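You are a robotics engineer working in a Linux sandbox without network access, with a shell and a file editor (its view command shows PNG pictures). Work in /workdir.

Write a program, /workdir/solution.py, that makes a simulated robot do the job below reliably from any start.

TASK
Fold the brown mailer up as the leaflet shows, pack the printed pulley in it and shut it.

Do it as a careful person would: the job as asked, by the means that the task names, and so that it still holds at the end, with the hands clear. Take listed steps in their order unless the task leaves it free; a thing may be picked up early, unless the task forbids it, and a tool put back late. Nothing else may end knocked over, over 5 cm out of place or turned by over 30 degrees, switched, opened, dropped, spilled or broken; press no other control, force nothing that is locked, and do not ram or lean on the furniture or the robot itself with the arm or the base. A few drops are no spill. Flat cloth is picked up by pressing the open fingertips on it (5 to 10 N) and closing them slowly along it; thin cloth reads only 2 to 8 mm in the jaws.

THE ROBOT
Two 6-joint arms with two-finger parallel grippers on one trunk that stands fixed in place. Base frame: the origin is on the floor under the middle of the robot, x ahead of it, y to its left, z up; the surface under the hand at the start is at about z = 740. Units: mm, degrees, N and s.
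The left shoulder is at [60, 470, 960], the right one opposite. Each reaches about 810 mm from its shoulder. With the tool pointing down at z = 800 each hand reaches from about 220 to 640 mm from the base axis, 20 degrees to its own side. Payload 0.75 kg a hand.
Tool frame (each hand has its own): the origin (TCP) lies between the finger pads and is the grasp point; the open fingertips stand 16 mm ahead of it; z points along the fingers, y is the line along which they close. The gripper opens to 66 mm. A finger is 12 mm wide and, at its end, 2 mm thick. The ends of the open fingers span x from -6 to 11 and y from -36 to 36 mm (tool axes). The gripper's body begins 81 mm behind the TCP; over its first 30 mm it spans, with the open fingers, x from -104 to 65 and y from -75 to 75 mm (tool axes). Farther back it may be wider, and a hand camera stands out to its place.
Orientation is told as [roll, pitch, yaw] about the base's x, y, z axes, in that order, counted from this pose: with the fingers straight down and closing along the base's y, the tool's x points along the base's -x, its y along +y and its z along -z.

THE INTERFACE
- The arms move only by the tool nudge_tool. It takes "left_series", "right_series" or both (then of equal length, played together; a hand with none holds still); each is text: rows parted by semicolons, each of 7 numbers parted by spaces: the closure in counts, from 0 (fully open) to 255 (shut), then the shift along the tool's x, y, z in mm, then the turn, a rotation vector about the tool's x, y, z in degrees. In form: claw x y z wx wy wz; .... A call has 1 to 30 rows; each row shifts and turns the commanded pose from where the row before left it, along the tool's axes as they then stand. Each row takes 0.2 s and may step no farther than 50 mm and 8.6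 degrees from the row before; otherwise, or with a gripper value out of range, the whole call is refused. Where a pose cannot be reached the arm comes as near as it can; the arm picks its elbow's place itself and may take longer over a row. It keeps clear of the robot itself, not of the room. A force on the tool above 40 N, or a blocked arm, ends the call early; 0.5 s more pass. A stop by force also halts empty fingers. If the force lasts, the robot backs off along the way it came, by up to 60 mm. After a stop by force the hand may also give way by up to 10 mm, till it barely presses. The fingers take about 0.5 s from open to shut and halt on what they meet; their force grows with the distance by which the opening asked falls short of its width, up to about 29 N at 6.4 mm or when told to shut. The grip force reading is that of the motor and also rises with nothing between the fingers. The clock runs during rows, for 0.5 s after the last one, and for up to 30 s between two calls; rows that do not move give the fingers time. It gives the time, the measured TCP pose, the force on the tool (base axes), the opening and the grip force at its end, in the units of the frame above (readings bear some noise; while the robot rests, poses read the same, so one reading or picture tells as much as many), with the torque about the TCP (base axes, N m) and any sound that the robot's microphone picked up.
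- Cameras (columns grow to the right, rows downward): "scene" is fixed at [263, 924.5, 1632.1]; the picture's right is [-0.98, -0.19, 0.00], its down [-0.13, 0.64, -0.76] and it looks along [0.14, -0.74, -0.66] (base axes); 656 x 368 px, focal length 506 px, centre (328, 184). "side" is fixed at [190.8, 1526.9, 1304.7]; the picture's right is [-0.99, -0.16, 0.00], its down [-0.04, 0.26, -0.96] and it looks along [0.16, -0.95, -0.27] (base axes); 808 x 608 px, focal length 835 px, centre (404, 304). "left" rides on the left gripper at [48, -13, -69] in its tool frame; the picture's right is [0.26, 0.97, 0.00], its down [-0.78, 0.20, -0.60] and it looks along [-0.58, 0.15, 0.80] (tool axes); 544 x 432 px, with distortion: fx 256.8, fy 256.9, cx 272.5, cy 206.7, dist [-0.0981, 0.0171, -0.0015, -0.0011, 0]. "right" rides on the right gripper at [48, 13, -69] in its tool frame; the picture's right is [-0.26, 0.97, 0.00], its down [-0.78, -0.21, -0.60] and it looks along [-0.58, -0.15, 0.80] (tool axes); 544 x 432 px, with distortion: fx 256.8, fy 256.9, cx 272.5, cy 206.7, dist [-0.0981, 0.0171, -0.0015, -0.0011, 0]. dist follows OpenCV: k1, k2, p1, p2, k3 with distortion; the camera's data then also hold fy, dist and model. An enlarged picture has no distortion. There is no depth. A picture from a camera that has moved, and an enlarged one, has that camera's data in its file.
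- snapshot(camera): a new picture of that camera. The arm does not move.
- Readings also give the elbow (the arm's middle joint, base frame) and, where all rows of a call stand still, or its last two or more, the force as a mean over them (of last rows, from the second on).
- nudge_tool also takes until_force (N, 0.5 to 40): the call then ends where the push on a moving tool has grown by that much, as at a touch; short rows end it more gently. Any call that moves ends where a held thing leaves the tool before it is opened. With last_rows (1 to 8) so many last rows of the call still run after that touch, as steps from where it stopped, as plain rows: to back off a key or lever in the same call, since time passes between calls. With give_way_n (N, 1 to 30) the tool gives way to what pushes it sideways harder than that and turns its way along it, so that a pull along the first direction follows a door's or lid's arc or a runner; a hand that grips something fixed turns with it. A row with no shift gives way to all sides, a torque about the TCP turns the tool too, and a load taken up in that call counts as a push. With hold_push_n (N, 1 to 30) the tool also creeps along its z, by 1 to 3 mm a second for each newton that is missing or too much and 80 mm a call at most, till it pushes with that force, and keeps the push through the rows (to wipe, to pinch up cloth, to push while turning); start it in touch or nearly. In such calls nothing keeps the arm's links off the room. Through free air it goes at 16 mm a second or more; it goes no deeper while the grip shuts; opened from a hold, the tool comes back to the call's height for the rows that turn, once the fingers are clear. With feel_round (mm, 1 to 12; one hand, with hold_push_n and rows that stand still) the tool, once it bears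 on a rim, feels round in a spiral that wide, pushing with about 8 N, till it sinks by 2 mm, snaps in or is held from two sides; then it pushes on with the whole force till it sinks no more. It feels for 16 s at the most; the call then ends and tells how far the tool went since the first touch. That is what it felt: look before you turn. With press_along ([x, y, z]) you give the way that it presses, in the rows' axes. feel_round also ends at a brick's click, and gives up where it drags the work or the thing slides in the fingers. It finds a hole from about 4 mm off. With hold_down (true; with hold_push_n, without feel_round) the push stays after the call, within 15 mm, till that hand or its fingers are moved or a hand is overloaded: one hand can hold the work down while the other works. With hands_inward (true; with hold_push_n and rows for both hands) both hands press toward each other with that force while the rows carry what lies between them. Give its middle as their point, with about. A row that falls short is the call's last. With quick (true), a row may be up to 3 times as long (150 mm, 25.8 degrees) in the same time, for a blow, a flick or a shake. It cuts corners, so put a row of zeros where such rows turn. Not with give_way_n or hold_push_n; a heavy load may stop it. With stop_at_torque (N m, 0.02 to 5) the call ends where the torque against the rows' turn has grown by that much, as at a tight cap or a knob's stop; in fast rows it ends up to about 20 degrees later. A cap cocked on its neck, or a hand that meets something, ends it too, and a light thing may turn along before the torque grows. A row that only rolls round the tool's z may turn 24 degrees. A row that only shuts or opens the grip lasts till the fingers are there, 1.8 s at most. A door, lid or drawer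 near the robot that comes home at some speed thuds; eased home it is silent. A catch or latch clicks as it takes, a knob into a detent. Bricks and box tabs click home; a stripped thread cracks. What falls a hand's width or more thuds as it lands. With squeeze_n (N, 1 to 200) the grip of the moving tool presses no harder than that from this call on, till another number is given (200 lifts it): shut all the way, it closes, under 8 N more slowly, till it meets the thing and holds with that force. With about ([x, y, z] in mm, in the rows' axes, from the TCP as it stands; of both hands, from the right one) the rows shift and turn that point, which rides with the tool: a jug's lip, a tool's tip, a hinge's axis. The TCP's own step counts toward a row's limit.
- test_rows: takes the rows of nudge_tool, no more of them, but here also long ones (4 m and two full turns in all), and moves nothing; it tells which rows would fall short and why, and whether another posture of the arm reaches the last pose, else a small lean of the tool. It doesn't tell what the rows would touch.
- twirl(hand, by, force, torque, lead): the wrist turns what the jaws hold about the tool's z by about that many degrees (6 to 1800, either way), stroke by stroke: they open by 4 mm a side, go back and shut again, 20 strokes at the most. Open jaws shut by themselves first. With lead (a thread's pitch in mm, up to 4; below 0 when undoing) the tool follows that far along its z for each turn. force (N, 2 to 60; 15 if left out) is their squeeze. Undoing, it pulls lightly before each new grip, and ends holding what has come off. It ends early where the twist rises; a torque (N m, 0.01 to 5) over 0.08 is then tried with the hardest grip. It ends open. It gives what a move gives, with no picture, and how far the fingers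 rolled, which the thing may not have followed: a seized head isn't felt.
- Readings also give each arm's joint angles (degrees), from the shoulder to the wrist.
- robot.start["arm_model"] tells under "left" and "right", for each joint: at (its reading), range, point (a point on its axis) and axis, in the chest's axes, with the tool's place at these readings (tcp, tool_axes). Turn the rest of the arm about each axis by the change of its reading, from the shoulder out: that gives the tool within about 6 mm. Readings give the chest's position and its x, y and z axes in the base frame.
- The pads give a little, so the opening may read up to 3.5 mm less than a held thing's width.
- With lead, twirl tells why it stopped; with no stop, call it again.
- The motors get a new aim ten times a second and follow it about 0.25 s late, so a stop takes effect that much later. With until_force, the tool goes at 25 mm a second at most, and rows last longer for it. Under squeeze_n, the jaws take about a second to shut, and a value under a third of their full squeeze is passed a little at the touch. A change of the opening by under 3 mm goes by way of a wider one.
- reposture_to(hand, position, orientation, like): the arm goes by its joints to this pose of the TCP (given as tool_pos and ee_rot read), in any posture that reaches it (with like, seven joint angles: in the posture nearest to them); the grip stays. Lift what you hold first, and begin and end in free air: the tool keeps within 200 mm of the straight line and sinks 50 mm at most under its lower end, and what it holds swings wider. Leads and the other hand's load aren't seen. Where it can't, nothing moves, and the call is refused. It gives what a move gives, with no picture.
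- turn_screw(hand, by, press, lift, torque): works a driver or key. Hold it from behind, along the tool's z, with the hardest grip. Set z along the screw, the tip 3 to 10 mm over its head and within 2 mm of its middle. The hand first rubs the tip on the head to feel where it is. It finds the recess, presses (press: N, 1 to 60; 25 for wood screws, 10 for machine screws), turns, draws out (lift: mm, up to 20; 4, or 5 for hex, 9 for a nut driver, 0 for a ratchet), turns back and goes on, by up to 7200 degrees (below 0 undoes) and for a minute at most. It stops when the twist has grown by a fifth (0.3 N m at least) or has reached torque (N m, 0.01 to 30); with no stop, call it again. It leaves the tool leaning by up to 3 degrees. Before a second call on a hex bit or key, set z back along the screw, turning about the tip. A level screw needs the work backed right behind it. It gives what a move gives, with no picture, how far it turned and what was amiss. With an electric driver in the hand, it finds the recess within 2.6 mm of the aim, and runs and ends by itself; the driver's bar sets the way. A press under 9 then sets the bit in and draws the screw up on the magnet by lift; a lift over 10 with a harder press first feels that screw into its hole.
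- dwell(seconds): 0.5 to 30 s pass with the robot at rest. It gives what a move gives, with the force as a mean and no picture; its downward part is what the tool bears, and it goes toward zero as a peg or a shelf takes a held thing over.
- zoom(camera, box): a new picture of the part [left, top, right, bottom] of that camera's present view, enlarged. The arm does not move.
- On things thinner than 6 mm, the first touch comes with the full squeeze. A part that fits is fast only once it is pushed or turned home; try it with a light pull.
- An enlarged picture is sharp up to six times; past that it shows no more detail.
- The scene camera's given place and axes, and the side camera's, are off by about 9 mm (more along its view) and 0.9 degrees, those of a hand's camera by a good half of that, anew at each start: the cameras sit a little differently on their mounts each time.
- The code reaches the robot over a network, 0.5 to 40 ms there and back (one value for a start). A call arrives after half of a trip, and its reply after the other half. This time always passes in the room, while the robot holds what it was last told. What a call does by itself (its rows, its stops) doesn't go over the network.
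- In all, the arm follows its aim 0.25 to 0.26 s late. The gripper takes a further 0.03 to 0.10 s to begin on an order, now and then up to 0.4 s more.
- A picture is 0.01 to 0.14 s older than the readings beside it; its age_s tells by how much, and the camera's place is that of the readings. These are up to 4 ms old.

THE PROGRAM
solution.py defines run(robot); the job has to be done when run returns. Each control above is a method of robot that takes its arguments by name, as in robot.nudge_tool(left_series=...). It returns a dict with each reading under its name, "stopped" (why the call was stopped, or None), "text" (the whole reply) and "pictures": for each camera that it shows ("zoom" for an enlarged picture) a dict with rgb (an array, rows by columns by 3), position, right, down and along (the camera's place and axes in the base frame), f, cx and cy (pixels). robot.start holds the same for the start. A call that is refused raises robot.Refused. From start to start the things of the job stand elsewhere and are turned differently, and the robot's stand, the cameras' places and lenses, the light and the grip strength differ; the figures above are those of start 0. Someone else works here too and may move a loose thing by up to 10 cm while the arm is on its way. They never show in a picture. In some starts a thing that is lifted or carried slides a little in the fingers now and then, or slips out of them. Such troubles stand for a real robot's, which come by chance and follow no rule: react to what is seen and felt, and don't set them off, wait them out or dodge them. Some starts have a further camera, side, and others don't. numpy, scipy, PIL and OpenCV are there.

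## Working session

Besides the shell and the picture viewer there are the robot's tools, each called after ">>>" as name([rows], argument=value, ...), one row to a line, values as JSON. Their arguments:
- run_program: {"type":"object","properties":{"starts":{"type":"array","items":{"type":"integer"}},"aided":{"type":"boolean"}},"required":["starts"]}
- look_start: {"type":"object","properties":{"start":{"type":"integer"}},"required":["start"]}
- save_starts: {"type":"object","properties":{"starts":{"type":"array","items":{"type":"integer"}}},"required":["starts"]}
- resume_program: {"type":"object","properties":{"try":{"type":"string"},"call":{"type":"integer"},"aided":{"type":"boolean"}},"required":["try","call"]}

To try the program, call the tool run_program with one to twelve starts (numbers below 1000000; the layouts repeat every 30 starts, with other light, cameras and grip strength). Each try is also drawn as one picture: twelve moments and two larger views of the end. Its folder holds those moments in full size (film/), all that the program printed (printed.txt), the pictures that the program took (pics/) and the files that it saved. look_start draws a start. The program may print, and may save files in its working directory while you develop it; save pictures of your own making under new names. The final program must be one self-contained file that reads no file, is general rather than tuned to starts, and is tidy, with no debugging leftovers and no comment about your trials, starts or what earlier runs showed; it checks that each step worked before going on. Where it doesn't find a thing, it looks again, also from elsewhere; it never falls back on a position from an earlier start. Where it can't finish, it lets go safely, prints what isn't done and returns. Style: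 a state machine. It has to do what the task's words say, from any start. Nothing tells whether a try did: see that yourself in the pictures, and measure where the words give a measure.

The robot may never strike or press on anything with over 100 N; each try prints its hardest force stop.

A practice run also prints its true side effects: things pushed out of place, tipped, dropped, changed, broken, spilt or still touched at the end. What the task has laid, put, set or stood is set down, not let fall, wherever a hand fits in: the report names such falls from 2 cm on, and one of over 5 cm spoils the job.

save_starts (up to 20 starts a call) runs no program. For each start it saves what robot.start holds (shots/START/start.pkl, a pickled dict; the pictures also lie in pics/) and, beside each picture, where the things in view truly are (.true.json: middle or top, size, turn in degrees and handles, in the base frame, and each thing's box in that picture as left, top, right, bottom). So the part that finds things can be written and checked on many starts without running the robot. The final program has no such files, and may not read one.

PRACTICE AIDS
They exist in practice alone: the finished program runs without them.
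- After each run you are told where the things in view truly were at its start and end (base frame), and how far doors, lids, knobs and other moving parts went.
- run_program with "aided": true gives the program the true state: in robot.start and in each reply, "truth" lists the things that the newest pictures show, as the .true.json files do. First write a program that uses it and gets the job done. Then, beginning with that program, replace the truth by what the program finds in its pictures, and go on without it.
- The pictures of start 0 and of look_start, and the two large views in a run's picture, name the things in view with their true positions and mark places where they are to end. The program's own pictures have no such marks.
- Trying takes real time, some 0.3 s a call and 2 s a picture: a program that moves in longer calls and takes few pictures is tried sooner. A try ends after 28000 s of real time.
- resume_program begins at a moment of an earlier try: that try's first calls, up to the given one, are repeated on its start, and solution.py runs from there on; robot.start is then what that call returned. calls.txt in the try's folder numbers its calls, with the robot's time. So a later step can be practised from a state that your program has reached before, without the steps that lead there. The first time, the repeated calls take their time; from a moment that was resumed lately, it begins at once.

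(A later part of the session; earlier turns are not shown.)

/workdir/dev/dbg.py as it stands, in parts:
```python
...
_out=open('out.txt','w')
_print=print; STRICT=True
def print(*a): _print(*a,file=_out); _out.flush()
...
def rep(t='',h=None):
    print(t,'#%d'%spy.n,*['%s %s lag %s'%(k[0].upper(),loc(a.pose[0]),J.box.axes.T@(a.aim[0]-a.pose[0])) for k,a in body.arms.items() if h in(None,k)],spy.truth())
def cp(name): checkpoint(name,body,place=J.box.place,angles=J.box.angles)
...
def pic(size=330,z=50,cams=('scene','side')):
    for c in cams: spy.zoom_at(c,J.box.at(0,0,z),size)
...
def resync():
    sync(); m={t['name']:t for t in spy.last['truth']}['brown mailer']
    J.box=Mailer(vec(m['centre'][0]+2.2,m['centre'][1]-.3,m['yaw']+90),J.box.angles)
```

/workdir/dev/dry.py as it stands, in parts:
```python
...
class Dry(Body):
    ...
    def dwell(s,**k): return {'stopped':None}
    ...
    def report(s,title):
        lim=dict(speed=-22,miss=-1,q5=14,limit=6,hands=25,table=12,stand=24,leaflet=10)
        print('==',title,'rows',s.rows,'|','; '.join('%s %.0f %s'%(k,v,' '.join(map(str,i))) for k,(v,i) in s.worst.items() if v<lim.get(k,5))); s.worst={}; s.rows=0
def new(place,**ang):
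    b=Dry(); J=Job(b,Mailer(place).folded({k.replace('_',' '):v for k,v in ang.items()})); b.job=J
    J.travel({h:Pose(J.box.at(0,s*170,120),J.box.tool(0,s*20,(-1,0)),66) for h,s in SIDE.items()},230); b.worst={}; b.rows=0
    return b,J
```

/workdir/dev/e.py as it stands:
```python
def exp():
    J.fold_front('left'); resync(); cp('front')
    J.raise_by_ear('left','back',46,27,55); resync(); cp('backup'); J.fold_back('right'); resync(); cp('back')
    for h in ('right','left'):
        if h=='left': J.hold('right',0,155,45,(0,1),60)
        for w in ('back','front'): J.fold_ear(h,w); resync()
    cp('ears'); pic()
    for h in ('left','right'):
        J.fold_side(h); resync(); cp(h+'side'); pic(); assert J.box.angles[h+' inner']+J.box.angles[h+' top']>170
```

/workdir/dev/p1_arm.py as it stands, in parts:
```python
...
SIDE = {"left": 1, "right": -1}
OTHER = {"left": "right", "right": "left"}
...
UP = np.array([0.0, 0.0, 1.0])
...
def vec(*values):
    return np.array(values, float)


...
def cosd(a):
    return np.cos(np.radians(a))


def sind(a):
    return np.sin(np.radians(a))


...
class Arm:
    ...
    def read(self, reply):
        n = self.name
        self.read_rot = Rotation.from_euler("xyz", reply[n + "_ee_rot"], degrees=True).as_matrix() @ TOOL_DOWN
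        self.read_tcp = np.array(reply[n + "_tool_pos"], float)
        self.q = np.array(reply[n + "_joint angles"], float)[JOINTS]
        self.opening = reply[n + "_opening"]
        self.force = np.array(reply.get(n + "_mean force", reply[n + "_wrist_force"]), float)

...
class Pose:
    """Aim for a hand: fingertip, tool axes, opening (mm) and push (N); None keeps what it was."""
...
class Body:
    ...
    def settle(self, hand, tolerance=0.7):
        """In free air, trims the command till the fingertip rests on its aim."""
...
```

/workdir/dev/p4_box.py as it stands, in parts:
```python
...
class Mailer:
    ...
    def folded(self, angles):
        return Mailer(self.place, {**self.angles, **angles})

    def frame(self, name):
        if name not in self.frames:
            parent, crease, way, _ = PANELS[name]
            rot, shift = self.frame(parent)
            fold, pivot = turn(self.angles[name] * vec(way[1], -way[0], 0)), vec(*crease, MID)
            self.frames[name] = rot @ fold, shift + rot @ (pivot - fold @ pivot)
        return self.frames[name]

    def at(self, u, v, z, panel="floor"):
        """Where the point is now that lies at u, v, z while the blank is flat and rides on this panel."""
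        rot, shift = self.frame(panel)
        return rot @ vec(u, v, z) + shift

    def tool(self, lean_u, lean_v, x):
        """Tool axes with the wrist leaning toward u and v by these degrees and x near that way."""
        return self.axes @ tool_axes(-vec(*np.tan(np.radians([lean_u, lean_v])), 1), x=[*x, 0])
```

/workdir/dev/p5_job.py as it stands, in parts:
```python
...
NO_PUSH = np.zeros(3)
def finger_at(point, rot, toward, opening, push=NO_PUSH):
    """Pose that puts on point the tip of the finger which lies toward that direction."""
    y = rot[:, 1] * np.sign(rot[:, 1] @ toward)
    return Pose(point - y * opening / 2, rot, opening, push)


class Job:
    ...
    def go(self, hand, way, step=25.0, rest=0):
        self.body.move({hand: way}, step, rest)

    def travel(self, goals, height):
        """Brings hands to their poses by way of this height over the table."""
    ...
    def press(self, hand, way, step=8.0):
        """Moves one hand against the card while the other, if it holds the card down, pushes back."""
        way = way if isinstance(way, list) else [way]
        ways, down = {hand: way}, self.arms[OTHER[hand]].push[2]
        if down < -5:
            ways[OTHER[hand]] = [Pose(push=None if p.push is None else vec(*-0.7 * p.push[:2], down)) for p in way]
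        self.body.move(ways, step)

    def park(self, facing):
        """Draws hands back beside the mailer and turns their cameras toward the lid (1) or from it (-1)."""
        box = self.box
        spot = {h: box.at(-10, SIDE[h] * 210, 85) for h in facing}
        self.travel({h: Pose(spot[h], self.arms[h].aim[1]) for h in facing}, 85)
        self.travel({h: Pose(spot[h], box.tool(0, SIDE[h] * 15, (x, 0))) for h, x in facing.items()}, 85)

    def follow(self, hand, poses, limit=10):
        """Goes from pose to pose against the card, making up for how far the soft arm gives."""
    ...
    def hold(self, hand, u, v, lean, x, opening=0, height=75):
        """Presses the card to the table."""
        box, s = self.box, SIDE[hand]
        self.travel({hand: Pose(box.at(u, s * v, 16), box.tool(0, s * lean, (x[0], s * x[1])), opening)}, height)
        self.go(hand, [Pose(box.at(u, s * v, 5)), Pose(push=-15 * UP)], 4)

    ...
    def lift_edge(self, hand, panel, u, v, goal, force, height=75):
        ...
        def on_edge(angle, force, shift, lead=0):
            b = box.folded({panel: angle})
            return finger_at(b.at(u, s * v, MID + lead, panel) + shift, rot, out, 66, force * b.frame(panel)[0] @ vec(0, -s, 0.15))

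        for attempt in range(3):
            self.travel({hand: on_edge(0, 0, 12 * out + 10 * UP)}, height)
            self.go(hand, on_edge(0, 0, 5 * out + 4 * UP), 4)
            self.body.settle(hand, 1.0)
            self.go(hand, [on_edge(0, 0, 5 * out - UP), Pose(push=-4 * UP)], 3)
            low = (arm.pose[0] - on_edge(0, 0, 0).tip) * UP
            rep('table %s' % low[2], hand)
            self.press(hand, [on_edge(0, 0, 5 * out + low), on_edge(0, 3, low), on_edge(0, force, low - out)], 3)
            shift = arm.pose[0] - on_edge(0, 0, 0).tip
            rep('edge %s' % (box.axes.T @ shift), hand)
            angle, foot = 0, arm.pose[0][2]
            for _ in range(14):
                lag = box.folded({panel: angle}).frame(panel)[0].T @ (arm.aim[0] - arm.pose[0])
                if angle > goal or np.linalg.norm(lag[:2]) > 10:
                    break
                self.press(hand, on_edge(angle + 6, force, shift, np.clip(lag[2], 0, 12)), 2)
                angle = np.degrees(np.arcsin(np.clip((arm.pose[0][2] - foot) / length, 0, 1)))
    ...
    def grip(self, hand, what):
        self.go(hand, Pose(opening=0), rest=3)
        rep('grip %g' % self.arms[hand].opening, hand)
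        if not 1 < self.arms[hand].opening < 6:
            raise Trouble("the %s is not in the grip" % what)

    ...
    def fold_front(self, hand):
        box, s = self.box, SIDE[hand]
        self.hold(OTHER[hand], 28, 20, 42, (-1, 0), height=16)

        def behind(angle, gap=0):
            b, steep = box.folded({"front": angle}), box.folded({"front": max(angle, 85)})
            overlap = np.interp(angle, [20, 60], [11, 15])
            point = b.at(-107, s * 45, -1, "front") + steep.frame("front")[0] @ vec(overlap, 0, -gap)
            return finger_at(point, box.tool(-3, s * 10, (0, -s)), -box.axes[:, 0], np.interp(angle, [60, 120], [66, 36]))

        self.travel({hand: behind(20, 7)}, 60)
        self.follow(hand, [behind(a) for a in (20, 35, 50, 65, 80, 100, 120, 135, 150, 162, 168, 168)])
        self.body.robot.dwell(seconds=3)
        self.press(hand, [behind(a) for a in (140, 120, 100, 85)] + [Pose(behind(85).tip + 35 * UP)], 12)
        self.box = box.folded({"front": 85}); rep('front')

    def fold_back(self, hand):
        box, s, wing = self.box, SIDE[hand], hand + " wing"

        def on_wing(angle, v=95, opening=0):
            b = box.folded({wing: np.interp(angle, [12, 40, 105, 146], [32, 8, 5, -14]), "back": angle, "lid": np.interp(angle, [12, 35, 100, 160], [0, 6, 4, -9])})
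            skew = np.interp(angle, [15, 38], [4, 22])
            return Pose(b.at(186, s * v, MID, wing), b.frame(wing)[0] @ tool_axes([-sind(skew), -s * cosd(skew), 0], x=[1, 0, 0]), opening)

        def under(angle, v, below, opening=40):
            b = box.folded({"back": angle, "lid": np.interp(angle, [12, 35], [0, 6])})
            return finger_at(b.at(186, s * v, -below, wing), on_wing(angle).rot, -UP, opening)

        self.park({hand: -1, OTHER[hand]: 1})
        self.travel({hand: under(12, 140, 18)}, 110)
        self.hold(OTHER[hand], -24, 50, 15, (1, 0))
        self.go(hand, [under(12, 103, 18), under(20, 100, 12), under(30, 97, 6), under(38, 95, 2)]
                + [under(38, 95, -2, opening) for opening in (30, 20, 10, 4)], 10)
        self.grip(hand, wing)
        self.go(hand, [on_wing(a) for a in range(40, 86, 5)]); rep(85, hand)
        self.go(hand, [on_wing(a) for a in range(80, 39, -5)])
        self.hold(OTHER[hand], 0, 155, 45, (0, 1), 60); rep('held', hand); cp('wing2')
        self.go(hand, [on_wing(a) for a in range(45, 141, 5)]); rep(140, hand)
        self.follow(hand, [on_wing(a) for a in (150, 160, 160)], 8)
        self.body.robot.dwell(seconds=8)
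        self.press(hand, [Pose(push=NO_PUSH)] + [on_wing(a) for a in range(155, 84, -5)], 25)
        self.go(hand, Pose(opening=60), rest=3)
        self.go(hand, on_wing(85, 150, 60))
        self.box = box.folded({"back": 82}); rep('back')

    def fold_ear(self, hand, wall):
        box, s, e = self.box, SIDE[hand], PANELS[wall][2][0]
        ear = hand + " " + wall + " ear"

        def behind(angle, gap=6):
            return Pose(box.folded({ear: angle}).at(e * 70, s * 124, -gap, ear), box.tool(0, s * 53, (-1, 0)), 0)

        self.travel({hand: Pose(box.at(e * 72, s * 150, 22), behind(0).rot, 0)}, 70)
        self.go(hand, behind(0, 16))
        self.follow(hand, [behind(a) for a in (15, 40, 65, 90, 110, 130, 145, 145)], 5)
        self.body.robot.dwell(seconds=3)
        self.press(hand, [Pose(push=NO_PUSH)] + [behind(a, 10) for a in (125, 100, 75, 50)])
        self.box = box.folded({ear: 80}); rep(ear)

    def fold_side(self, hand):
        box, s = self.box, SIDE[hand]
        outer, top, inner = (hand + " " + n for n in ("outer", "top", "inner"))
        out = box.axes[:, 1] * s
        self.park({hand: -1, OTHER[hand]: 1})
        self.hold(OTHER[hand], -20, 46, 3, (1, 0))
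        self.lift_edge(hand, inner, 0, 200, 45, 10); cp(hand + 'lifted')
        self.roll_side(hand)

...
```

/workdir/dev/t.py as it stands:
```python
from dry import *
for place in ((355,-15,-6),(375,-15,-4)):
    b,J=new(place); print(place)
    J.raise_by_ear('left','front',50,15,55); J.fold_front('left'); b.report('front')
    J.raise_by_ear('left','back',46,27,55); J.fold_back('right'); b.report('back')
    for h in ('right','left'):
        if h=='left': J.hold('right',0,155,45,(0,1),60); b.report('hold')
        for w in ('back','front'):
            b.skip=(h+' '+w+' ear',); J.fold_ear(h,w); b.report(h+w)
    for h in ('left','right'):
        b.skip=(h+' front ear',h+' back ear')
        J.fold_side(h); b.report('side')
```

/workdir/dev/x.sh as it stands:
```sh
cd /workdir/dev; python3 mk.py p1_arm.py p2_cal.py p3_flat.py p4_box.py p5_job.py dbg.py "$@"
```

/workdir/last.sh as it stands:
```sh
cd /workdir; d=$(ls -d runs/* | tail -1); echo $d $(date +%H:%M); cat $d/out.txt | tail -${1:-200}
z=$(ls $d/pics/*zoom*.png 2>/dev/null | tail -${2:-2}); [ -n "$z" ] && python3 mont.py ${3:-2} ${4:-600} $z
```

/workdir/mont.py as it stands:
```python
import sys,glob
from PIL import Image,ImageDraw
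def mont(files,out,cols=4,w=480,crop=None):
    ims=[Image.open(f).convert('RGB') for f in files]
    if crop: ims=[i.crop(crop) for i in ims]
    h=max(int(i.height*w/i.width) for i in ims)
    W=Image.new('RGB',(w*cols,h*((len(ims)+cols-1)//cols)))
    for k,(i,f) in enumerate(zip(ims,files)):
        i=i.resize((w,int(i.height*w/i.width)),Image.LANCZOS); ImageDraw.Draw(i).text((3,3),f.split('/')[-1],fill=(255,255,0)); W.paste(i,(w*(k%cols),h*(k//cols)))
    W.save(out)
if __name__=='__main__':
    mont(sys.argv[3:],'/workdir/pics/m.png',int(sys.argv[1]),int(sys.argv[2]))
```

```bash
sh /workdir/last.sh 200 4 2 600
```

```text
runs/030_start1 17:20
f[1.5 -2.2 -3.0] #64 L [-73 47 6] lag [1.9 -2.0 2.0] box 374,-3,-3 t0 F=15 lfe=10
f[2.2 -1.9 0.1] #65 L [-71 45 13] lag [6 -0.3 6] F=23
f[4 -2.3 -0.1] #66 L [-64 45 24] lag [8 0.4 4] F=37
f[4 -0.6 -1.6] #67 L [-47 41 35] lag [1.8 4 -0.1] box 375,-2,-3 t0 F=60
f[2.3 0.9 -0.6] #68 L [-36 44 39] lag [-0.8 0.9 0.8] box 376,-1,-4 t0 F=77
f[3 0.4 -3] #69 L [-30 44 40] lag [2.7 0.9 0.4] box 376,0,-4 t0 F=90
f[4 -0.3 -6] #70 L [-20 45 38] lag [0.6 0.5 -1.7] box 377,0,-4 t0 F=111 lo=-2 lt=2
f[3 -0.4 -5] #71 L [-8 49 28] lag [-2.8 -4 2.7] box 377,0,-5 t0 F=134 lfe=-0 lo=-0
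f[4 -2.5 -8] #72 L [-4 48 26] lag [-0.0 -3 -2.0] F=141 lfe=-12 rfe=-11
f[7 -5 -12] #73 L [-0.4 48 20] lag [-0.3 -2.8 -4] F=151 lfe=-42 rfe=-42
f[5 -5 -10] #74 L [2.3 48 16] lag [-1.6 -2.8 -3] F=160 lfe=-73 rfe=-73
f[5 -6 -9] #75 L [2.0 48 15] lag [-1.4 -3 -2.1] box 377,-1,-5 t0 lfe=-76 rfe=-76
front #77 L [-33 45 73] lag [0.4 0.4 2.7] R [35 -21 4] lag [-7 1.1 0.5] F=93 lfe=-42 rfe=-42
CHECKPOINT front 77
table -1.7409610940543416 #86 L [76 112 11] lag [-0.1 -1.7 0.7] box 377,0,-5 t0 
edge [1.3 0.9 -0.3] #87 L [77 106 13] lag [-1.3 -1.9 -1.4] box 377,0,-6 t0 
15 #89 L [54 68 26] lag [23 37 -2.4] box 378,0,-6 t0 
released #90 L [75 118 33] lag [1.0 -0.4 1.2] 
table -1.6228862415093772 #95 L [75 111 11] lag [0.6 -1.0 0.6] 
edge [0.2 0.0 -1.7] #96 L [76 105 11] lag [-0.2 -1.0 0.1] box 378,0,-7 t0 
55 #103 L [76 85 53] lag [0.2 5 -5] lbe=55
released #104 L [74 97 58] lag [1.7 0.1 5] lbe=26
grip 2.2 #107 L [77 101 21] lag [-0.9 -1.5 1.2] lbe=56
raised #108 L [56 101 29] lag [-1.5 -1.9 2.1] box 377,0,-6 t0 B=43
flat #112 L [57 121 49] lag [1.4 0.8 4] box 376,1,-5 t0 B=10 lbe=11
CHECKPOINT backup 112
grip 2 #119 R [153 -97 93] lag [-2.2 2.6 -1.9] box 375,1,-5 t0 F=87 B=38 lid=6 rw=9
85 #120 R [63 -100 134] lag [-5 5 -0.6] box 375,0,-5 t0 B=79 lid=10 rw=6
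held #123 R [150 -97 97] lag [-2.3 2.1 -3] box 377,1,-5 t0 B=44 lid=2 lt=-1
CHECKPOINT wing2 123
140 #124 R [-33 -101 97] lag [-7 6 -3] box 378,1,-4 t0 lid=4 lbe=0 rw=-8 B=133
f[10 22 -10] #125 R [-45 -101 81] lag [-7 7 -2.6] box 380,1,-4 t0 lid=10 lbe=-2 rbe=-2 B=138
f[6 16 -6] #126 R [-54 -102 65] lag [-9 7 -2.9] lid=19 lbe=-7 rbe=-7 rw=-4 B=140
f[3 12 -6] #127 R [-54 -101 64] lag [-8 7 -2.5] lbe=-9 rbe=-9
back #131 L [2.2 157 7] lag [-2.2 -1.8 -1.5] R [52 -151 135] lag [-0.2 1.4 -1.8] lid=4 lbe=-4 rbe=-4 rw=1 B=85
CHECKPOINT back 131
f[1.6 2.4 -0.6] #134 R [57 -125 20] lag [-5 0.7 -2.5] box 380,0,-4 t0 rbe=14
f[4 6 -0.2] #135 R [40 -121 21] lag [-4 1.4 -2.0] rbe=36
f[4 6 0.6] #136 R [27 -107 25] lag [-4 -1.0 -5] rbe=62
f[3 6 -2.4] #137 R [24 -91 29] lag [-7 -1.3 -8] rbe=86
f[1.1 3 -1.8] #138 R [21 -78 26] lag [-5 -0.7 -5] rbe=108
f[3 6 -0.9] #139 R [18 -64 23] lag [2.6 -1.6 -2.3] B=81 rbe=126
f[6 8 -0.9] #140 R [28 -55 25] lag [-0.8 -2.4 -6] B=76 rbe=143
f[5 7 0.2] #141 R [29 -55 26] lag [-1.8 -2.5 -6] 
right back ear #143 L [0.9 156 6] lag [-2.2 -1.2 -1.1] R [34 -119 22] lag [-1.0 0.6 -2.5] box 381,0,-4 t0 rbe=83
f[8 13 -6] #146 R [-49 -123 21] lag [-2.7 -1.6 -3] 
f[7 11 -5] #147 R [-32 -118 22] lag [-3 -1.7 -3] 
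f[3 5 -4] #148 R [-19 -107 23] lag [-4 -1.2 -4] 
f[2.4 4 -3] #149 R [-14 -92 22] lag [-1.5 -1.0 -2.5] 
f[2.7 5 -1.8] #150 R [-14 -78 21] lag [-1.5 -0.3 -1.5] 
f[2.8 5 -2.4] #151 R [-18 -65 23] lag [-2.4 -0.7 -4] 
f[2.4 4 -1.8] #152 R [-25 -56 23] lag [-1.7 -1.1 -4] 
f[1.7 3 -1.4] #153 R [-24 -56 23] lag [-2.4 -1.7 -4] 
right front ear #155 L [-0.4 156 6] lag [-1.9 -0.1 -1.0] R [-31 -119 21] lag [-0.9 0.3 -2.3] box 381,-1,-4 t0 
f[5 -4 0.6] #160 L [60 125 19] lag [-5 -0.0 -1.4] lbe=15
f[1.7 -2.0 0.4] #161 L [46 120 23] lag [-6 -0.0 -1.6] box 381,0,-4 t0 B=80 lbe=32
f[2.3 -3 0.3] #162 L [29 110 23] lag [-2.6 -1.5 1.1] lbe=60
f[4 -5 1.6] #163 L [19 92 25] lag [1.1 0.3 1.3] lbe=88
f[2.4 -3 -0.3] #164 L [24 78 31] lag [-4 0.8 -4] box 382,0,-4 t1 B=76 lbe=112
f[1.8 -1.9 -0.3] #165 L [23 62 27] lag [0.9 4 -1.7] box 382,0,-4 t0 lbe=134
f[1.3 -1.4 0.9] #166 L [31 57 24] lag [-0.9 -0.0 0.1] lbe=147
f[4 -4 2.0] #167 L [31 56 24] lag [-0.8 1.2 -0.6] 
left back ear #169 L [36 120 20] lag [-0.2 -1.4 1.9] R [1.1 -155 6] lag [-1.1 0.1 -1.1] lbe=85
f[5 -5 -2.6] #172 L [-52 124 18] lag [0.2 0.3 -0.1] 
f[7 -8 -2.8] #173 L [-34 120 17] lag [-1.4 -0.5 1.2] 
f[7 -7 -0.6] #174 L [-21 108 19] lag [-2.1 0.8 0.3] 
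f[4 -4 -0.2] #175 L [-13 92 20] lag [-3 0.1 -0.9] 
f[4 -4 -0.9] #176 L [-13 77 22] lag [-3 1.4 -2.4] 
f[6 -7 -0.7] #177 L [-18 65 20] lag [-1.7 1.2 -1.1] 
f[2.1 -2.6 -0.4] #178 L [-23 57 20] lag [-2.9 0.6 -0.8] 
f[0.0 -0.4 -0.6] #179 L [-25 58 19] lag [-1.5 -0.4 0.2] 
left front ear #181 L [-34 121 16] lag [1.4 -1.6 2.7] R [0.2 -156 6] lag [-1.1 -0.4 -1.1] 
CHECKPOINT ears 181
table 0.3319718975660635 #193 L [-0.7 175 12] lag [0.7 -1.0 -1.3] 
edge [-1.3 1.0 0.5] #194 L [-1.3 170 13] lag [1.3 -2.0 -0.1] 
59 #201 L [-4 146 57] lag [2.7 9 -7] box 383,0,-4 t0 lt=6 li=52
released #202 L [0.1 158 65] lag [-0.1 -0.3 0.0] lt=0 li=23
CHECKPOINT leftlifted 202
f[4 -5 -0.9] #205 L [-7 193 24] lag [-8 -4 -0.8] box 383,1,-4 t0 lt=5 li=36
f[3.0 -4 1.6] #206 L [-11 162 53] lag [-4 4 -2.2] lo=20 lt=10 li=45
f[1.5 -2.3 2.3] #207 L [-10 138 80] lag [-5 2.6 -4] lo=41
f[0.8 -2.0 2.6] #208 L [-10 103 96] lag [-5 3 -6] box 382,1,-4 t0 lo=65 li=40
f[1.1 -2.6 -6] #209 L [-10 75 91] lag [-6 4 -9] lo=75 li=46
f[0.5 -2.9 -7] #210 L [-10 81 67] lag [-5 -0.7 -4] lo=48 lt=13 li=105
CHECKPOINT leftover 210
f[1.1 -1.8 0.6] #212 L [-24 69 45] lag [9 2.4 7] box 382,-57,1 t0 lo=25 lt=2 li=59
f[1.7 -2.6 -2.1] #213 L [-13 67 45] lag [-2.0 4 -4] box 383,-61,1 t0 lo=27
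f[0.1 0.2 -1.6] #214 L [-16 67 33] lag [0.7 6 -2.0] box 384,-63,1 t0 
f[0.5 -0.8 -2.4] #215 L [-15 78 21] lag [0.3 -0.7 -0.8] box 384,-64,1 t0 
CHECKPOINT left150 217
pinched 4.8 #218 L [-15 82 16] lag [0.2 -0.3 -0.7] box 371,-61,-4 t0 lo=14 lt=40 li=44
CHECKPOINT leftpinched 220
opened #221 L [-17 85 12] lag [1.5 -3 2.8] box 373,-66,-3 t0 lo=13 lt=15
side #222 L [-20 80 78] lag [0.1 -0.1 1.7] R [-19 -122 81] lag [-0.9 2.5 -1.0] box 372,-65,-3 t0 lo=24
CHECKPOINT leftside 222
ion.py", line 832, in run
    try: exp()
         ~~~^^
  File "solution.py", line 857, in exp
    J.fold_side(h); resync(); cp(h+'side'); pic(); assert J.box.angles[h+' inner']+J.box.angles[h+' top']>170
                                                          ^^^^^^^^^^^^^^^^^^^^^^^^^^^^^^^^^^^^^^^^^^^^^^^^^^^
AssertionError

fail #224 L [-12 146 78] lag [0.1 -0.1 1.7] R [-15 -57 81] lag [-0.9 2.5 -1.0] 
CHECKPOINT end 226
```

```bash
cd /workdir/dev && python3 - <<'E'
s=open('p5_job.py').read()
s=s.replace('''(20, 35, 50, 65, 80, 100, 120, 135, 150, 162, 168, 168)])
        self.body.robot.dwell(seconds=3)''','''(20, 35, 50, 65, 80, 100, 120, 135, 148, 151)])
        self.body.robot.dwell(seconds=30)''')
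s=s.replace("self.body.robot.dwell(seconds=8)","self.body.robot.dwell(seconds=30)")
s=s.replace('''            self.press(hand, [on_edge(0, 0, 5 * out + low), on_edge(0, 3, low), on_edge(0, force, low - out)], 3)
''','''            way = [on_edge(0, 0, 5 * out + low), on_edge(0, 3, low), on_edge(0, force, low - out)]
            self.press(hand, [Pose(p.tip, push=p.push - 3 * UP) for p in way], 3)
''')
s=s.replace('''    def fold_side(self, hand):''','''    def right_walls(self, hand):
        box, s = self.box, SIDE[hand]
        rot = box.tool(0, s * 53, (-1, 0))

        def front(angle, v=76):
            return Pose(box.folded({"front": angle}).at(-92, s * v, -8, "front"), rot, 0)

        def back(angle, v=104):
            return Pose(box.folded({"back": angle}).at(160, s * v, -8, "lid"), rot, 0)

        self.go(hand, [front(90, 125), front(62, 120), front(62)], 15)
        self.follow(hand, [front(a) for a in (82, 94, 95)], 3)
        self.press(hand, [Pose(push=NO_PUSH), front(70), front(70, 165)], 15)
        self.go(hand, [back(95, 165), back(62, 165), back(62)])
        self.go(hand, back(97), 8); rep('pushed', hand)
        self.go(hand, [back(72), back(72, 165)], 10); rep('righted', hand)

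    def fold_side(self, hand):''')
s=s.replace("self.travel({hand: Pose(box.at(e * 72, s * 150, 22), behind(0).rot, 0)}, 70)\n        self.go(hand, behind(0, 16))","self.travel({hand: Pose(box.at(e * 80, s * 150, 22), behind(0).rot, 0)}, 70)\n        self.go(hand, behind(0, 25))")
open('p5_job.py','w').write(s)
s=open('t.py').read()
s=s.replace("    for h in ('left','right'):\n        b.skip","    b.skip=(); J.right_walls('left'); b.report('right')\n    for h in ('left','right'):\n        b.skip")
open('t.py','w').write(s)
s=open('e.py').read()
s=s.replace("cp('ears'); pic()","cp('ears'); J.right_walls('left'); resync(); cp('righted'); pic()")
open('e.py','w').write(s)
s=open('dbg.py').read()
s=s.replace('''    print(t,'#%d'%spy.n,*[''','''    if str(t).startswith('f[') and QUIET: return
    print(t,'#%d'%spy.n,*[''').replace("STRICT=True","QUIET=False")
open('dbg.py','w').write(s)
E
python3 t.py | grep -a "right rows"; sh x.sh e.py ../runs/029_start1/cp_frontup.pkl
```

```text
== right rows 54 | L>front 0 finger press:36; L>left front ear 0 tip press:36; L>left wing 0 finger right_walls:212
== right rows 54 | L>front 0 finger press:36; L>left front ear 0 tip press:36; L>left wing 0 finger right_walls:212
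resume at call 60
```

>>> resume_program(try="029_start1", call=60, aided=true)

```text
start 1: the program ran to its end; ended at 464 s after 198 calls; force stops 0; side effects: po box right side is still touched; po box right inner is still touched; po box left side is still touched; po box front is still touched; picture: runs/031_start1/film.png
truly, at the start (base frame, mm): brown mailer middle [393.0, 18.0, 741.0], turned -96.0 degrees; printed pulley middle [562.0, 301.0, 756.0], turned 72.0 degrees; brown mailer inside top [397.0, 17.0, 743.0], turned -96.0 degrees; brown mailer right front ear middle [304.0, -83.0, 741.0], turned to -0.0 degrees (shut 90.0, open 0.0); brown mailer right outer wall middle [382.0, -97.0, 741.0], turned to -0.0 degrees (shut 90.0, open 0.0); brown mailer right wall top middle [379.0, -127.0, 741.0], turned to 0.0 degrees (shut 90.0, open 0.0); brown mailer right inner wall middle [376.0, -156.0, 741.0], turned to 0.0 degrees (shut 90.0, open 0.0); brown mailer front wall middle [313.0, 25.0, 741.0], turned to 0.0 degrees (shut 90.0, open 0.0); brown mailer right back ear middle [461.0, -98.0, 741.0], turned to 0.0 degrees (shut 90.0, open 0.0); brown mailer back wall middle [473.0, 10.0, 741.0], turned to -0.0 degrees (shut 90.0, open 0.0); brown mailer left inner wall middle [410.0, 191.0, 741.0], turned to 0.0 degrees (shut 90.0, open 0.0); brown mailer left wall top middle [407.0, 162.0, 741.0], turned to 0.0 degrees (shut 90.0, open 0.0); brown mailer left front ear middle [325.0, 133.0, 741.0], turned to -0.0 degrees (shut 90.0, open 0.0); brown mailer left outer wall middle [404.0, 132.0, 741.0], turned to -0.0 degrees (shut 90.0, open 0.0); brown mailer right lid wing middle [543.0, -94.0, 741.0], turned to 0.0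 degrees (shut 90.0, open 0.0); brown mailer lid middle [552.0, 2.0, 741.0], turned to -0.0 degrees (shut 90.0, open 0.0)
truly, at the end (base frame, mm): brown mailer middle [367.0, 3.0, 809.0], turned -95.0 degrees; printed pulley middle [562.0, 301.0, 756.0], turned 72.0 degrees; brown mailer inside top [371.0, 2.0, 810.0], turned -95.0 degrees; brown mailer right front ear middle [335.0, -81.0, 841.0], turned to 89.0 degrees (shut 90.0, open 0.0); brown mailer left outer wall middle [377.0, 117.0, 812.0], turned to -3.1 degrees (shut 90.0, open 0.0); brown mailer right inner wall middle [371.0, -71.0, 845.0], turned to 123.8 degrees (shut 90.0, open 0.0); brown mailer right outer wall middle [366.0, -88.0, 832.0], turned to 87.3 degrees (shut 90.0, open 0.0); brown mailer left wall top middle [379.0, 147.0, 812.0], turned to -0.7 degrees (shut 90.0, open 0.0); brown mailer left front ear middle [349.0, 97.0, 848.0], turned to 68.3 degrees (shut 90.0, open 0.0); brown mailer right wall top middle [373.0, -90.0, 860.0], turned to 16.8 degrees (shut 90.0, open 0.0); brown mailer left inner wall middle [384.0, 173.0, 823.0], turned to 28.2 degrees (shut 90.0, open 0.0); brown mailer right back ear middle [398.0, -86.0, 824.0], turned to 89.0 degrees (shut 90.0, open 0.0); brown mailer left back ear middle [414.0, 85.0, 831.0], turned to 86.1 degrees (shut 90.0, open 0.0); brown mailer front wall middle [319.0, 6.0, 849.0], turned to 84.1 degrees (shut 90.0, open 0.0); brown mailer back wall middle [428.0, -3.0, 820.0], turned to 84.1 degrees (shut 90.0, open 0.0); brown mailer right lid wing middle [443.0, -104.0, 893.0], turned to 0.4 degrees (shut 90.0, open 0.0)
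truly, parts that move: brown mailer right front ear turns from 90 (shut) to 0 (open) degrees: -0 at the start, -27.9 to 149.1 on the way, 89 at the end; brown mailer right outer wall turns from 90 (shut) to 0 (open) degrees: -0 at the start, -0.1 to 90.5 on the way, 87.3 at the end; brown mailer right wall top turns from 90 (shut) to 0 (open) degrees: 0 at the start, -1 to 45.8 on the way, 16.8 at the end; brown mailer right inner wall turns from 90 (shut) to 0 (open) degrees: 0 at the start, 0 to 135.8 on the way, 123.8 at the end; brown mailer front wall turns from 90 (shut) to 0 (open) degrees: 0 at the start, 0 to 146.7 on the way, 84.1 at the end; brown mailer right back ear turns from 90 (shut) to 0 (open) degrees: 0 at the start, -22 to 139.1 on the way, 89 at the end; brown mailer back wall turns from 90 (shut) to 0 (open) degrees: -0 at the start, -0 to 87.5 on the way, 84.1 at the end; brown mailer left inner wall turns from 90 (shut) to 0 (open) degrees: 0 at the start, 0 to 62 on the way, 28.2 at the end
```

```bash
sh /workdir/last.sh 200 8 4 480 | awk '!/^f\[/ || /=/' | sed 's/lag \[[^]]*\]//g'
```

```text
runs/031_start1 17:38
f[0.6 -0.9 -1.1] #64 L [-73 45 7]  box 374,-3,-3 t0 F=15 lfe=10
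f[1.3 -1.0 0.5] #65 L [-70 46 15]  box 374,-2,-3 t0 F=25
f[2.4 -0.1 1.8] #66 L [-65 45 23]  box 375,-2,-3 t0 F=35
f[4 -0.1 1.6] #67 L [-56 45 31]  box 377,-3,-3 t0 F=46
f[3 -0.2 -2.0] #68 L [-30 45 42]  box 378,-3,-4 t0 F=81
f[3 -0.4 -5] #69 L [-26 45 42]  box 378,-2,-4 t0 F=93
f[5 -1.7 -11] #70 L [-20 44 40]  F=110 lo=-2 lt=2
f[3 -0.8 -9] #71 L [-11 46 27]  F=132 lfe=0 lo=-0
f[4 -1.2 -10] #72 L [-8 45 25]  F=138 lfe=-5 rfe=-6
f[5 -1.8 -11] #73 L [-6 46 23]  F=143 lfe=-17 rfe=-15
front #75 L [-33 45 74]  R [36 -22 4]  box 379,-2,-4 t0 F=88 lfe=-3 rfe=-13
CHECKPOINT front 75
table -2.061487311643191 #81 L [76 110 11]  box 377,-2,-4 t0 
edge [-0.6 0.5 -2.8] #82 L [75 106 10]  box 377,-2,-5 t0 
49 #89 L [76 88 49]  lbe=48
released #90 L [75 101 57]  lbe=21
grip 2.2 #93 L [78 101 22]  box 378,-2,-5 t0 lbe=57
raised #94 L [58 101 34]  B=42
flat #98 L [56 121 50]  box 377,-2,-5 t0 B=10 lbe=12
CHECKPOINT backup 98
grip 2 #105 R [151 -97 91]  box 376,-1,-5 t0 B=38 lid=6 rw=10
85 #106 R [62 -101 132]  box 376,-2,-5 t0 B=80 lid=9 rw=7
held #109 R [148 -97 96]  box 377,-1,-5 t0 B=43 lid=3 lt=-1
CHECKPOINT wing2 109
140 #110 R [-35 -100 95]  box 378,-1,-5 t0 lbe=0 rw=-8 B=133
f[1.6 8 -6] #111 R [-49 -101 77]  lid=11 lbe=-3 rbe=-3 rw=-6 B=138
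f[2.0 11 -7] #112 R [-58 -101 60]  lid=20 lbe=-8 rbe=-8 rw=-3 B=141
f[0.2 8 -6] #113 R [-58 -101 59]  lbe=-12 rbe=-11
back #117 L [2.8 155 7]  R [52 -151 135]  box 379,-1,-5 t0 B=86 lbe=-4 rw=0 F=86
CHECKPOINT back 117
f[4 5 -2.3] #120 R [56 -126 20]  box 379,-1,-5 t1 rbe=14
f[-0.2 1.0 -1.2] #121 R [40 -121 19]  box 379,-1,-5 t0 rbe=36
f[-0.4 0.7 -1.9] #122 R [22 -109 19]  rbe=63
f[-4 -5 -2.1] #123 R [15 -93 20]  rbe=83
f[-2.5 -2.3 -1.8] #124 R [12 -83 15]  B=88 rbe=97
f[2.9 5 -2.3] #125 R [16 -69 15]  box 380,-1,-5 t0 rbe=118
f[1.0 1.6 -1.9] #126 R [25 -55 22]  B=80 lid=4 rbe=139
right back ear #129 L [2.3 154 6]  R [34 -119 21]  rbe=79
f[1.6 2.4 -2.6] #132 R [-54 -123 17]  rfe=15
f[1.7 2.6 -2.2] #133 R [-36 -121 17]  box 381,-1,-4 t0 F=93 rfe=32
f[0.6 1.2 -1.3] #134 R [-22 -109 19]  rfe=58
f[0.5 1.0 -1.2] #135 R [-17 -93 20]  rfe=83
f[1.3 2.7 -1.5] #136 R [-15 -81 20]  F=92 rfe=105
f[-2.5 -2.9 -1.0] #137 R [-18 -66 22]  F=83 rfe=127
f[-1.5 -0.7 -2.7] #138 R [-29 -60 16]  box 381,-2,-4 t0 rfe=147
right front ear #141 L [1.3 153 6]  R [-33 -119 19]  rfe=86
f[5 -4 1.0] #146 L [58 125 18]  box 382,0,-4 t0 lbe=18 F=81
f[4 -5 -0.6] #147 L [46 121 23]  box 382,0,-4 t1 lbe=34
f[4 -5 0.6] #148 L [28 107 23]  box 382,0,-4 t0 lbe=67
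f[0.8 -1.6 -0.6] #149 L [23 91 27]  box 382,0,-4 t1 lbe=91
f[0.2 -1.1 -1.1] #150 L [19 78 24]  box 382,0,-4 t0 lbe=113
f[2.6 -2.9 0.1] #151 L [18 63 21]  lbe=132
f[4 -4 0.0] #152 L [30 55 24]  B=78 lbe=148
left back ear #155 L [34 119 21]  R [0.9 -154 6]  box 383,1,-5 t0 lbe=87
f[7 -7 -3] #158 L [-54 123 18]  F=84 lfe=22
f[4 -4 -1.3] #159 L [-36 118 21]  F=87 lfe=43
f[7 -7 -0.9] #160 L [-22 108 23]  lfe=65
f[5 -5 -0.9] #161 L [-16 91 25]  box 384,1,-5 t0 lfe=88
f[7 -8 -0.6] #162 L [-14 78 26]  lfe=108
f[6 -7 -0.5] #163 L [-17 64 27]  F=83 lfe=127
f[0.3 -1.2 -2.2] #164 L [-23 56 25]  F=81 lfe=141
f[1.3 -2.2 -0.8] #165 L [-29 58 19]  lfe=147
left front ear #167 L [-34 119 20]  R [3 -157 6]  lfe=85
CHECKPOINT ears 167
f[4 -5 -1.8] #169 L [-71 76 36]  box 384,1,-5 t1 F=89
f[6 -7 -1.5] #170 L [-65 75 39]  box 385,1,-5 t2 F=92
f[8 -10 -1.2] #171 L [-62 75 40]  box 387,1,-6 t2 ro=2
pushed #174 L [53 104 105]  box 387,1,-6 t0 lid=7 ro=-0 lw=5 F=88 B=93
righted #175 L [97 165 96]  lw=2 B=88
CHECKPOINT righted 175
table -0.7029792519715556 #186 L [0.8 175 12]  box 387,0,-6 t0 
edge [-0.0 -0.0 -0.7] #187 L [-0.0 169 12]  
45 #194 L [-0.4 154 49]  lt=9 li=36
released #195 L [-0.2 168 55]  lt=-0 li=14
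CHECKPOINT leftlifted 195
f[6 -7 0.9] #198 L [-2.9 194 29]  box 387,-1,-7 t0 lt=7 li=32
f[1.6 -3 -0.1] #199 L [-6 162 56]  box 386,0,-7 t0 lo=5 lt=12 li=62
f[1.4 -1.1 0.9] #200 L [-16 134 75]  box 386,0,-6 t0 lo=0 lt=-1 li=29
CHECKPOINT leftover 203
f[1.9 -2.0 -5] #206 L [-9 65 49]  F=93 lfe=88
f[0.2 -0.4 -8] #207 L [-8 67 38]  box 384,0,-6 t0 B=86 lfe=84
CHECKPOINT left150 210
pinched 0 #211 L [-18 83 11]  box 380,2,-4 t0 F=90 lfe=60
CHECKPOINT leftpinched 213
opened #214 L [-17 83 11]  box 378,9,-5 t0 lfe=52
side #215 L [-21 78 78]  R [-19 -123 80]  box 377,9,-5 t0 F=88 lfe=68
CHECKPOINT leftside 215
table 0.5544634509906246 #225 R [0.9 -173 13]  box 377,10,-5 t0 
edge [-2.4 1.8 0.5] #226 R [-2.4 -167 13]  
47 #233 R [-4 -152 51]  rt=9 ri=38
released #234 R [0.4 -168 57]  rt=-0 ri=16
CHECKPOINT rightlifted 234
f[-3.0 -0.2 -3] #237 R [-13 -193 22]  rt=6 ri=29
f[-0.2 3 -2.3] #238 R [-21 -167 47]  box 376,10,-6 t0 ro=11 rt=14 ri=44
f[-0.8 -0.6 -1.3] #239 R [-24 -136 74]  B=84 ro=45 rt=10 ri=34
f[0.6 1.4 -8] #240 R [-19 -107 87]  B=82 rbe=84 ro=65
f[0.4 1.5 -6] #241 R [-18 -82 76]  rfe=90 rbe=90 ro=90
f[-0.6 -0.2 -2.1] #242 R [-17 -81 60]  ro=87 rt=14 ri=65
CHECKPOINT rightover 242
f[-0.7 -0.4 -1.8] #244 R [-18 -72 53]  box 376,12,-6 t0 ro=90 rt=12 ri=80
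f[-1.6 -1.9 1.6] #245 R [-17 -71 41]  box 376,14,-6 t0 ri=106
f[-0.9 -1.7 -1.8] #246 R [-19 -71 35]  box 375,13,-5 t0 ro=86 rt=10 ri=122
f[-0.9 -2.1 -1.3] #247 R [-18 -76 23]  box 375,9,-5 t0 ro=90 rt=15 ri=136
CHECKPOINT right150 249
pinched 12.6 #250 R [-16 -80 18]  box 377,11,-5 t0 rt=46 ri=127 B=84
CHECKPOINT rightpinched 252
opened #253 R [-16 -80 13]  box 378,3,-5 t7 ro=88 rt=25 ri=122
side #254 L [-21 121 78]  R [-21 -79 80]  box 363,1,-4 t19 F=84 ro=86 rt=22 ri=115
CHECKPOINT rightside 254
ion.py", line 851, in run
    try: exp()
         ~~~^^
  File "solution.py", line 876, in exp
    J.fold_side(h); resync(); cp(h+'side'); pic(); assert J.box.angles[h+' inner']+J.box.angles[h+' top']>170
                                                          ^^^^^^^^^^^^^^^^^^^^^^^^^^^^^^^^^^^^^^^^^^^^^^^^^^^
AssertionError

fail #256 L [-5 131 78]  R [-9 -70 80]  box 366,2,-5 t16 rt=18 ri=122
CHECKPOINT end 258
```

View /workdir/pics/m.png

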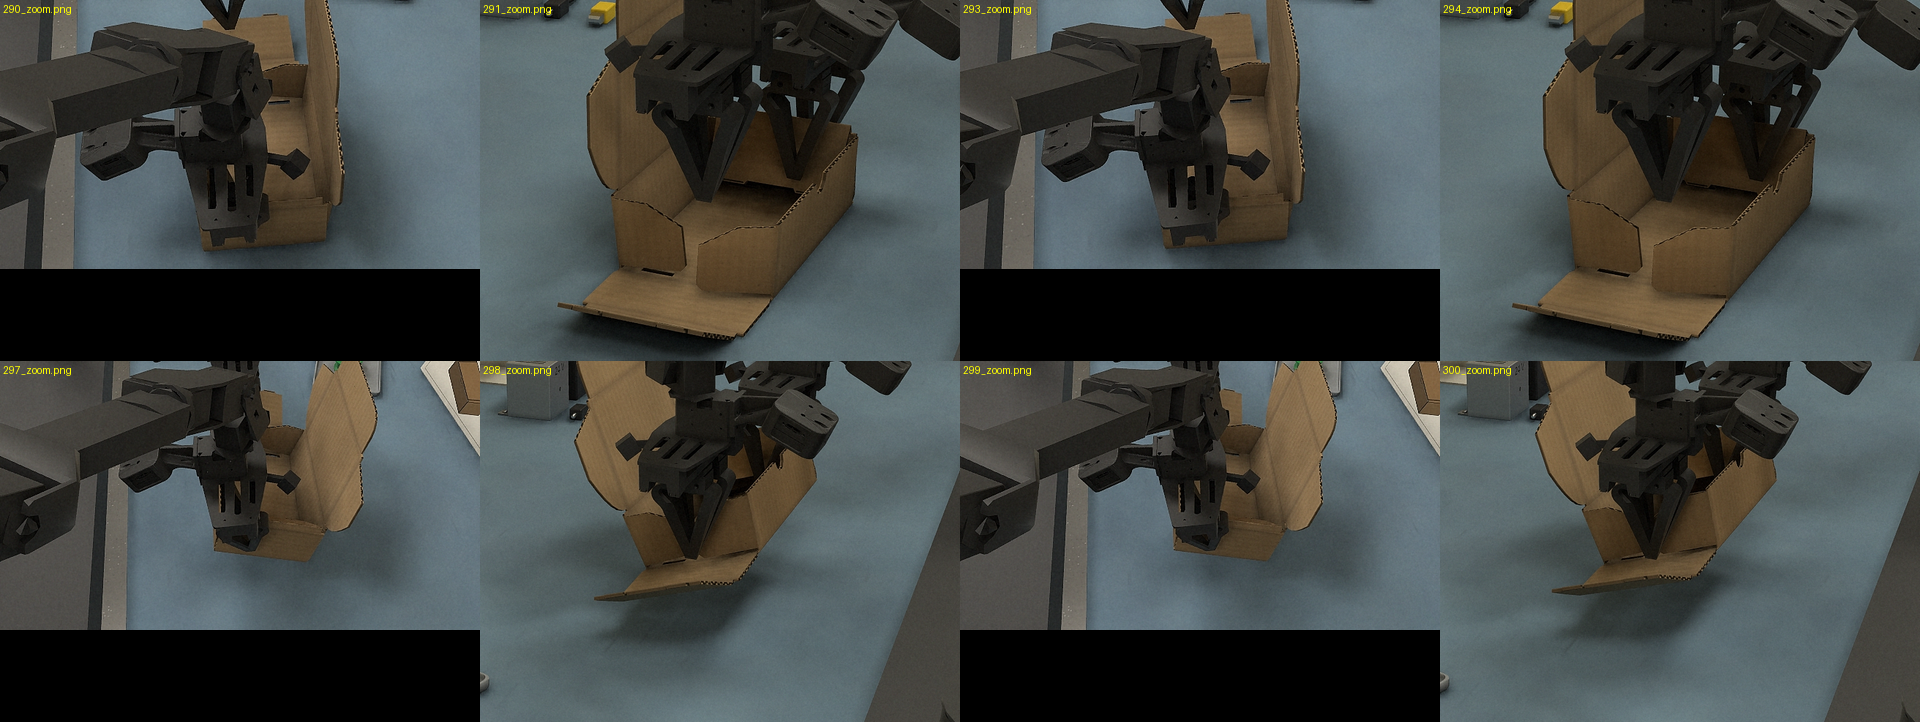

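```bash
cd /workdir/dev && python3 - <<'E'
s=open('p5_job.py').read()
s=s[:s.index("    def fold_side(self, hand):")]+'''    def on_front(self, hand, z=30, tilt=0, opening=0, force=0):
        box, s = self.box, SIDE[hand]
        return Pose(box.at(-54, s * 44, z), box.tool(0, s * (20 + tilt), (0, -s)), opening, -force * UP)

    def take_front(self, hand):
        """Holds the mailer by its front wall."""
        self.travel({hand: self.on_front(hand, 66, opening=34)}, 85)
        self.go(hand, self.on_front(hand, opening=34), 12)
        self.body.settle(hand, 1.0)
        self.grip(hand, "front wall")

    def leave_front(self, hand):
        self.go(hand, [self.on_front(hand), self.on_front(hand, opening=30)], rest=3)
        self.go(hand, self.on_front(hand, 85, opening=30))

    def fold_side(self, hand):
        box, s, other = self.box, SIDE[hand], OTHER[hand]
        outer, top, inner = (hand + " " + n for n in ("outer", "top", "inner"))
        out = box.axes[:, 1] * s

        def under(rise):
            twist, lean, slope, overlap, gap = (np.interp(rise, [20, 88], ends) for ends in ((90, 0), (45, 26), (56, 88), (20, 28), (5, 2)))
            edge = box.folded({outer: rise}).at(-12, s * 200, 0, inner)
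            tip = edge + box.folded({outer: slope}).frame(outer)[0] @ vec(0, -s * overlap, -gap)
            return Pose(tip, box.tool(np.interp(lean, [26, 45], [0, 6]), s * lean, (cosd(twist), s * sind(twist))), 0)

        self.park({hand: -1, other: -1})
        self.take_front(other)
        self.travel({hand: Pose(box.at(-12, s * 222, 10), under(0).rot, 0)}, 85)
        self.go(other, self.on_front(other, 46, 5), 8); rep('tilted'); pic(330)
        self.go(hand, [Pose(box.at(-12, s * v, 8)) for v in (210, 190)], 10)
        self.go(other, [self.on_front(other), self.on_front(other, force=11)], 8); rep('down')
        self.follow(hand, [under(a) for a in (18, 30, 45, 60, 75, 90)], 6); cp(hand + 'up')
        self.roll_side(hand)

    def roll_side(self, hand):
        box, s, other = self.box, SIDE[hand], OTHER[hand]
        outer, top, inner = (hand + " " + n for n in ("outer", "top", "inner"))
        out = box.axes[:, 1] * s

        def pushing(over, bend, r, lean, backing):
            point = box.folded({outer: 90, top: over, inner: bend}).at(-15, s * (148 + r), -1, inner)
            rot = box.tool(np.interp(lean, [0, 25], [-3, 0]), s * lean, (1, 0))
            return finger_at(point, rot, -out, max((box.at(0, s * backing, 0) - point) @ out / cosd(lean), 0))

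        self.follow(hand, [pushing(*p) for p in (
            (15, 10, 22, 26, 0), (35, 10, 24, 26, 96), (60, 10, 27, 26, 100), (88, 12, 30, 26, 96),
            (95, 30, 33, 24, 91), (95, 50, 37, 15, 90), (92, 72, 40, 5, 90))], 8)
        pic(250); cp(hand + '150')
        self.go(hand, Pose(box.at(-15, s * 84, 15), box.tool(-3, 0, (1, 0)), 0, -4 * UP), rest=4)
        rep('pinched %g' % self.arms[hand].opening, hand); cp(hand + 'pinched')
        self.go(hand, Pose(opening=36), rest=3); rep('opened', hand)
        self.go(hand, Pose(box.at(-20, s * 82, 80), push=NO_PUSH))
        self.leave_front(other)
        self.box = box.folded({outer: 90, top: 90, inner: 90}); rep('side')
'''
open('p5_job.py','w').write(s)
E
cp e.py e_full.py
cat > e.py <<'E'
def exp():
    for h in ('left','right'):
        J.fold_side(h); resync(); cp(h+'side'); pic(); assert J.box.angles[h+' top']>70 and J.box.angles[h+' inner']>80
E
cat > t2.py <<'E'
from dry import *
for place in ((355,-15,-6),(387,1,-6)):
    b,J=new(place,front=88,back=88,left_front_ear=88,right_front_ear=88,left_back_ear=88,right_back_ear=88); print(place)
    J.hold('right',0,155,45,(0,1),60); J.fold_ear('left','front'); J.right_walls('left'); b.report('x')
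    for h in ('left','right'):
        b.skip=(h+' front ear',h+' back ear')
        J.fold_side(h); b.report('side')
E
python3 t2.py; sh x.sh e.py ../runs/031_start1/cp_righted.pkl
```

```text
(355, -15, -6)
== x rows 128 | L>front 0 tip press:36; L>left front ear 0 tip press:36; L>left wing 0 tip right_walls:212
== side rows 143 | hands 23 rail cam leave_front:228; R>front 0 tip grip:111
== side rows 158 | hands 22 rail cam tr@park:42; L>front 0 tip grip:111
(387, 1, -6)
== x rows 128 | L>front 0 tip press:36; L>left front ear 0 tip press:36; L>left wing 0 tip right_walls:212
== side rows 143 | limit 5 l 6 press:36; hands 23 rail cam leave_front:228; R>front 0 tip grip:111
== side rows 158 | hands 22 rail cam tr@park:42; L>front 0 tip grip:111
resume at call 175
```

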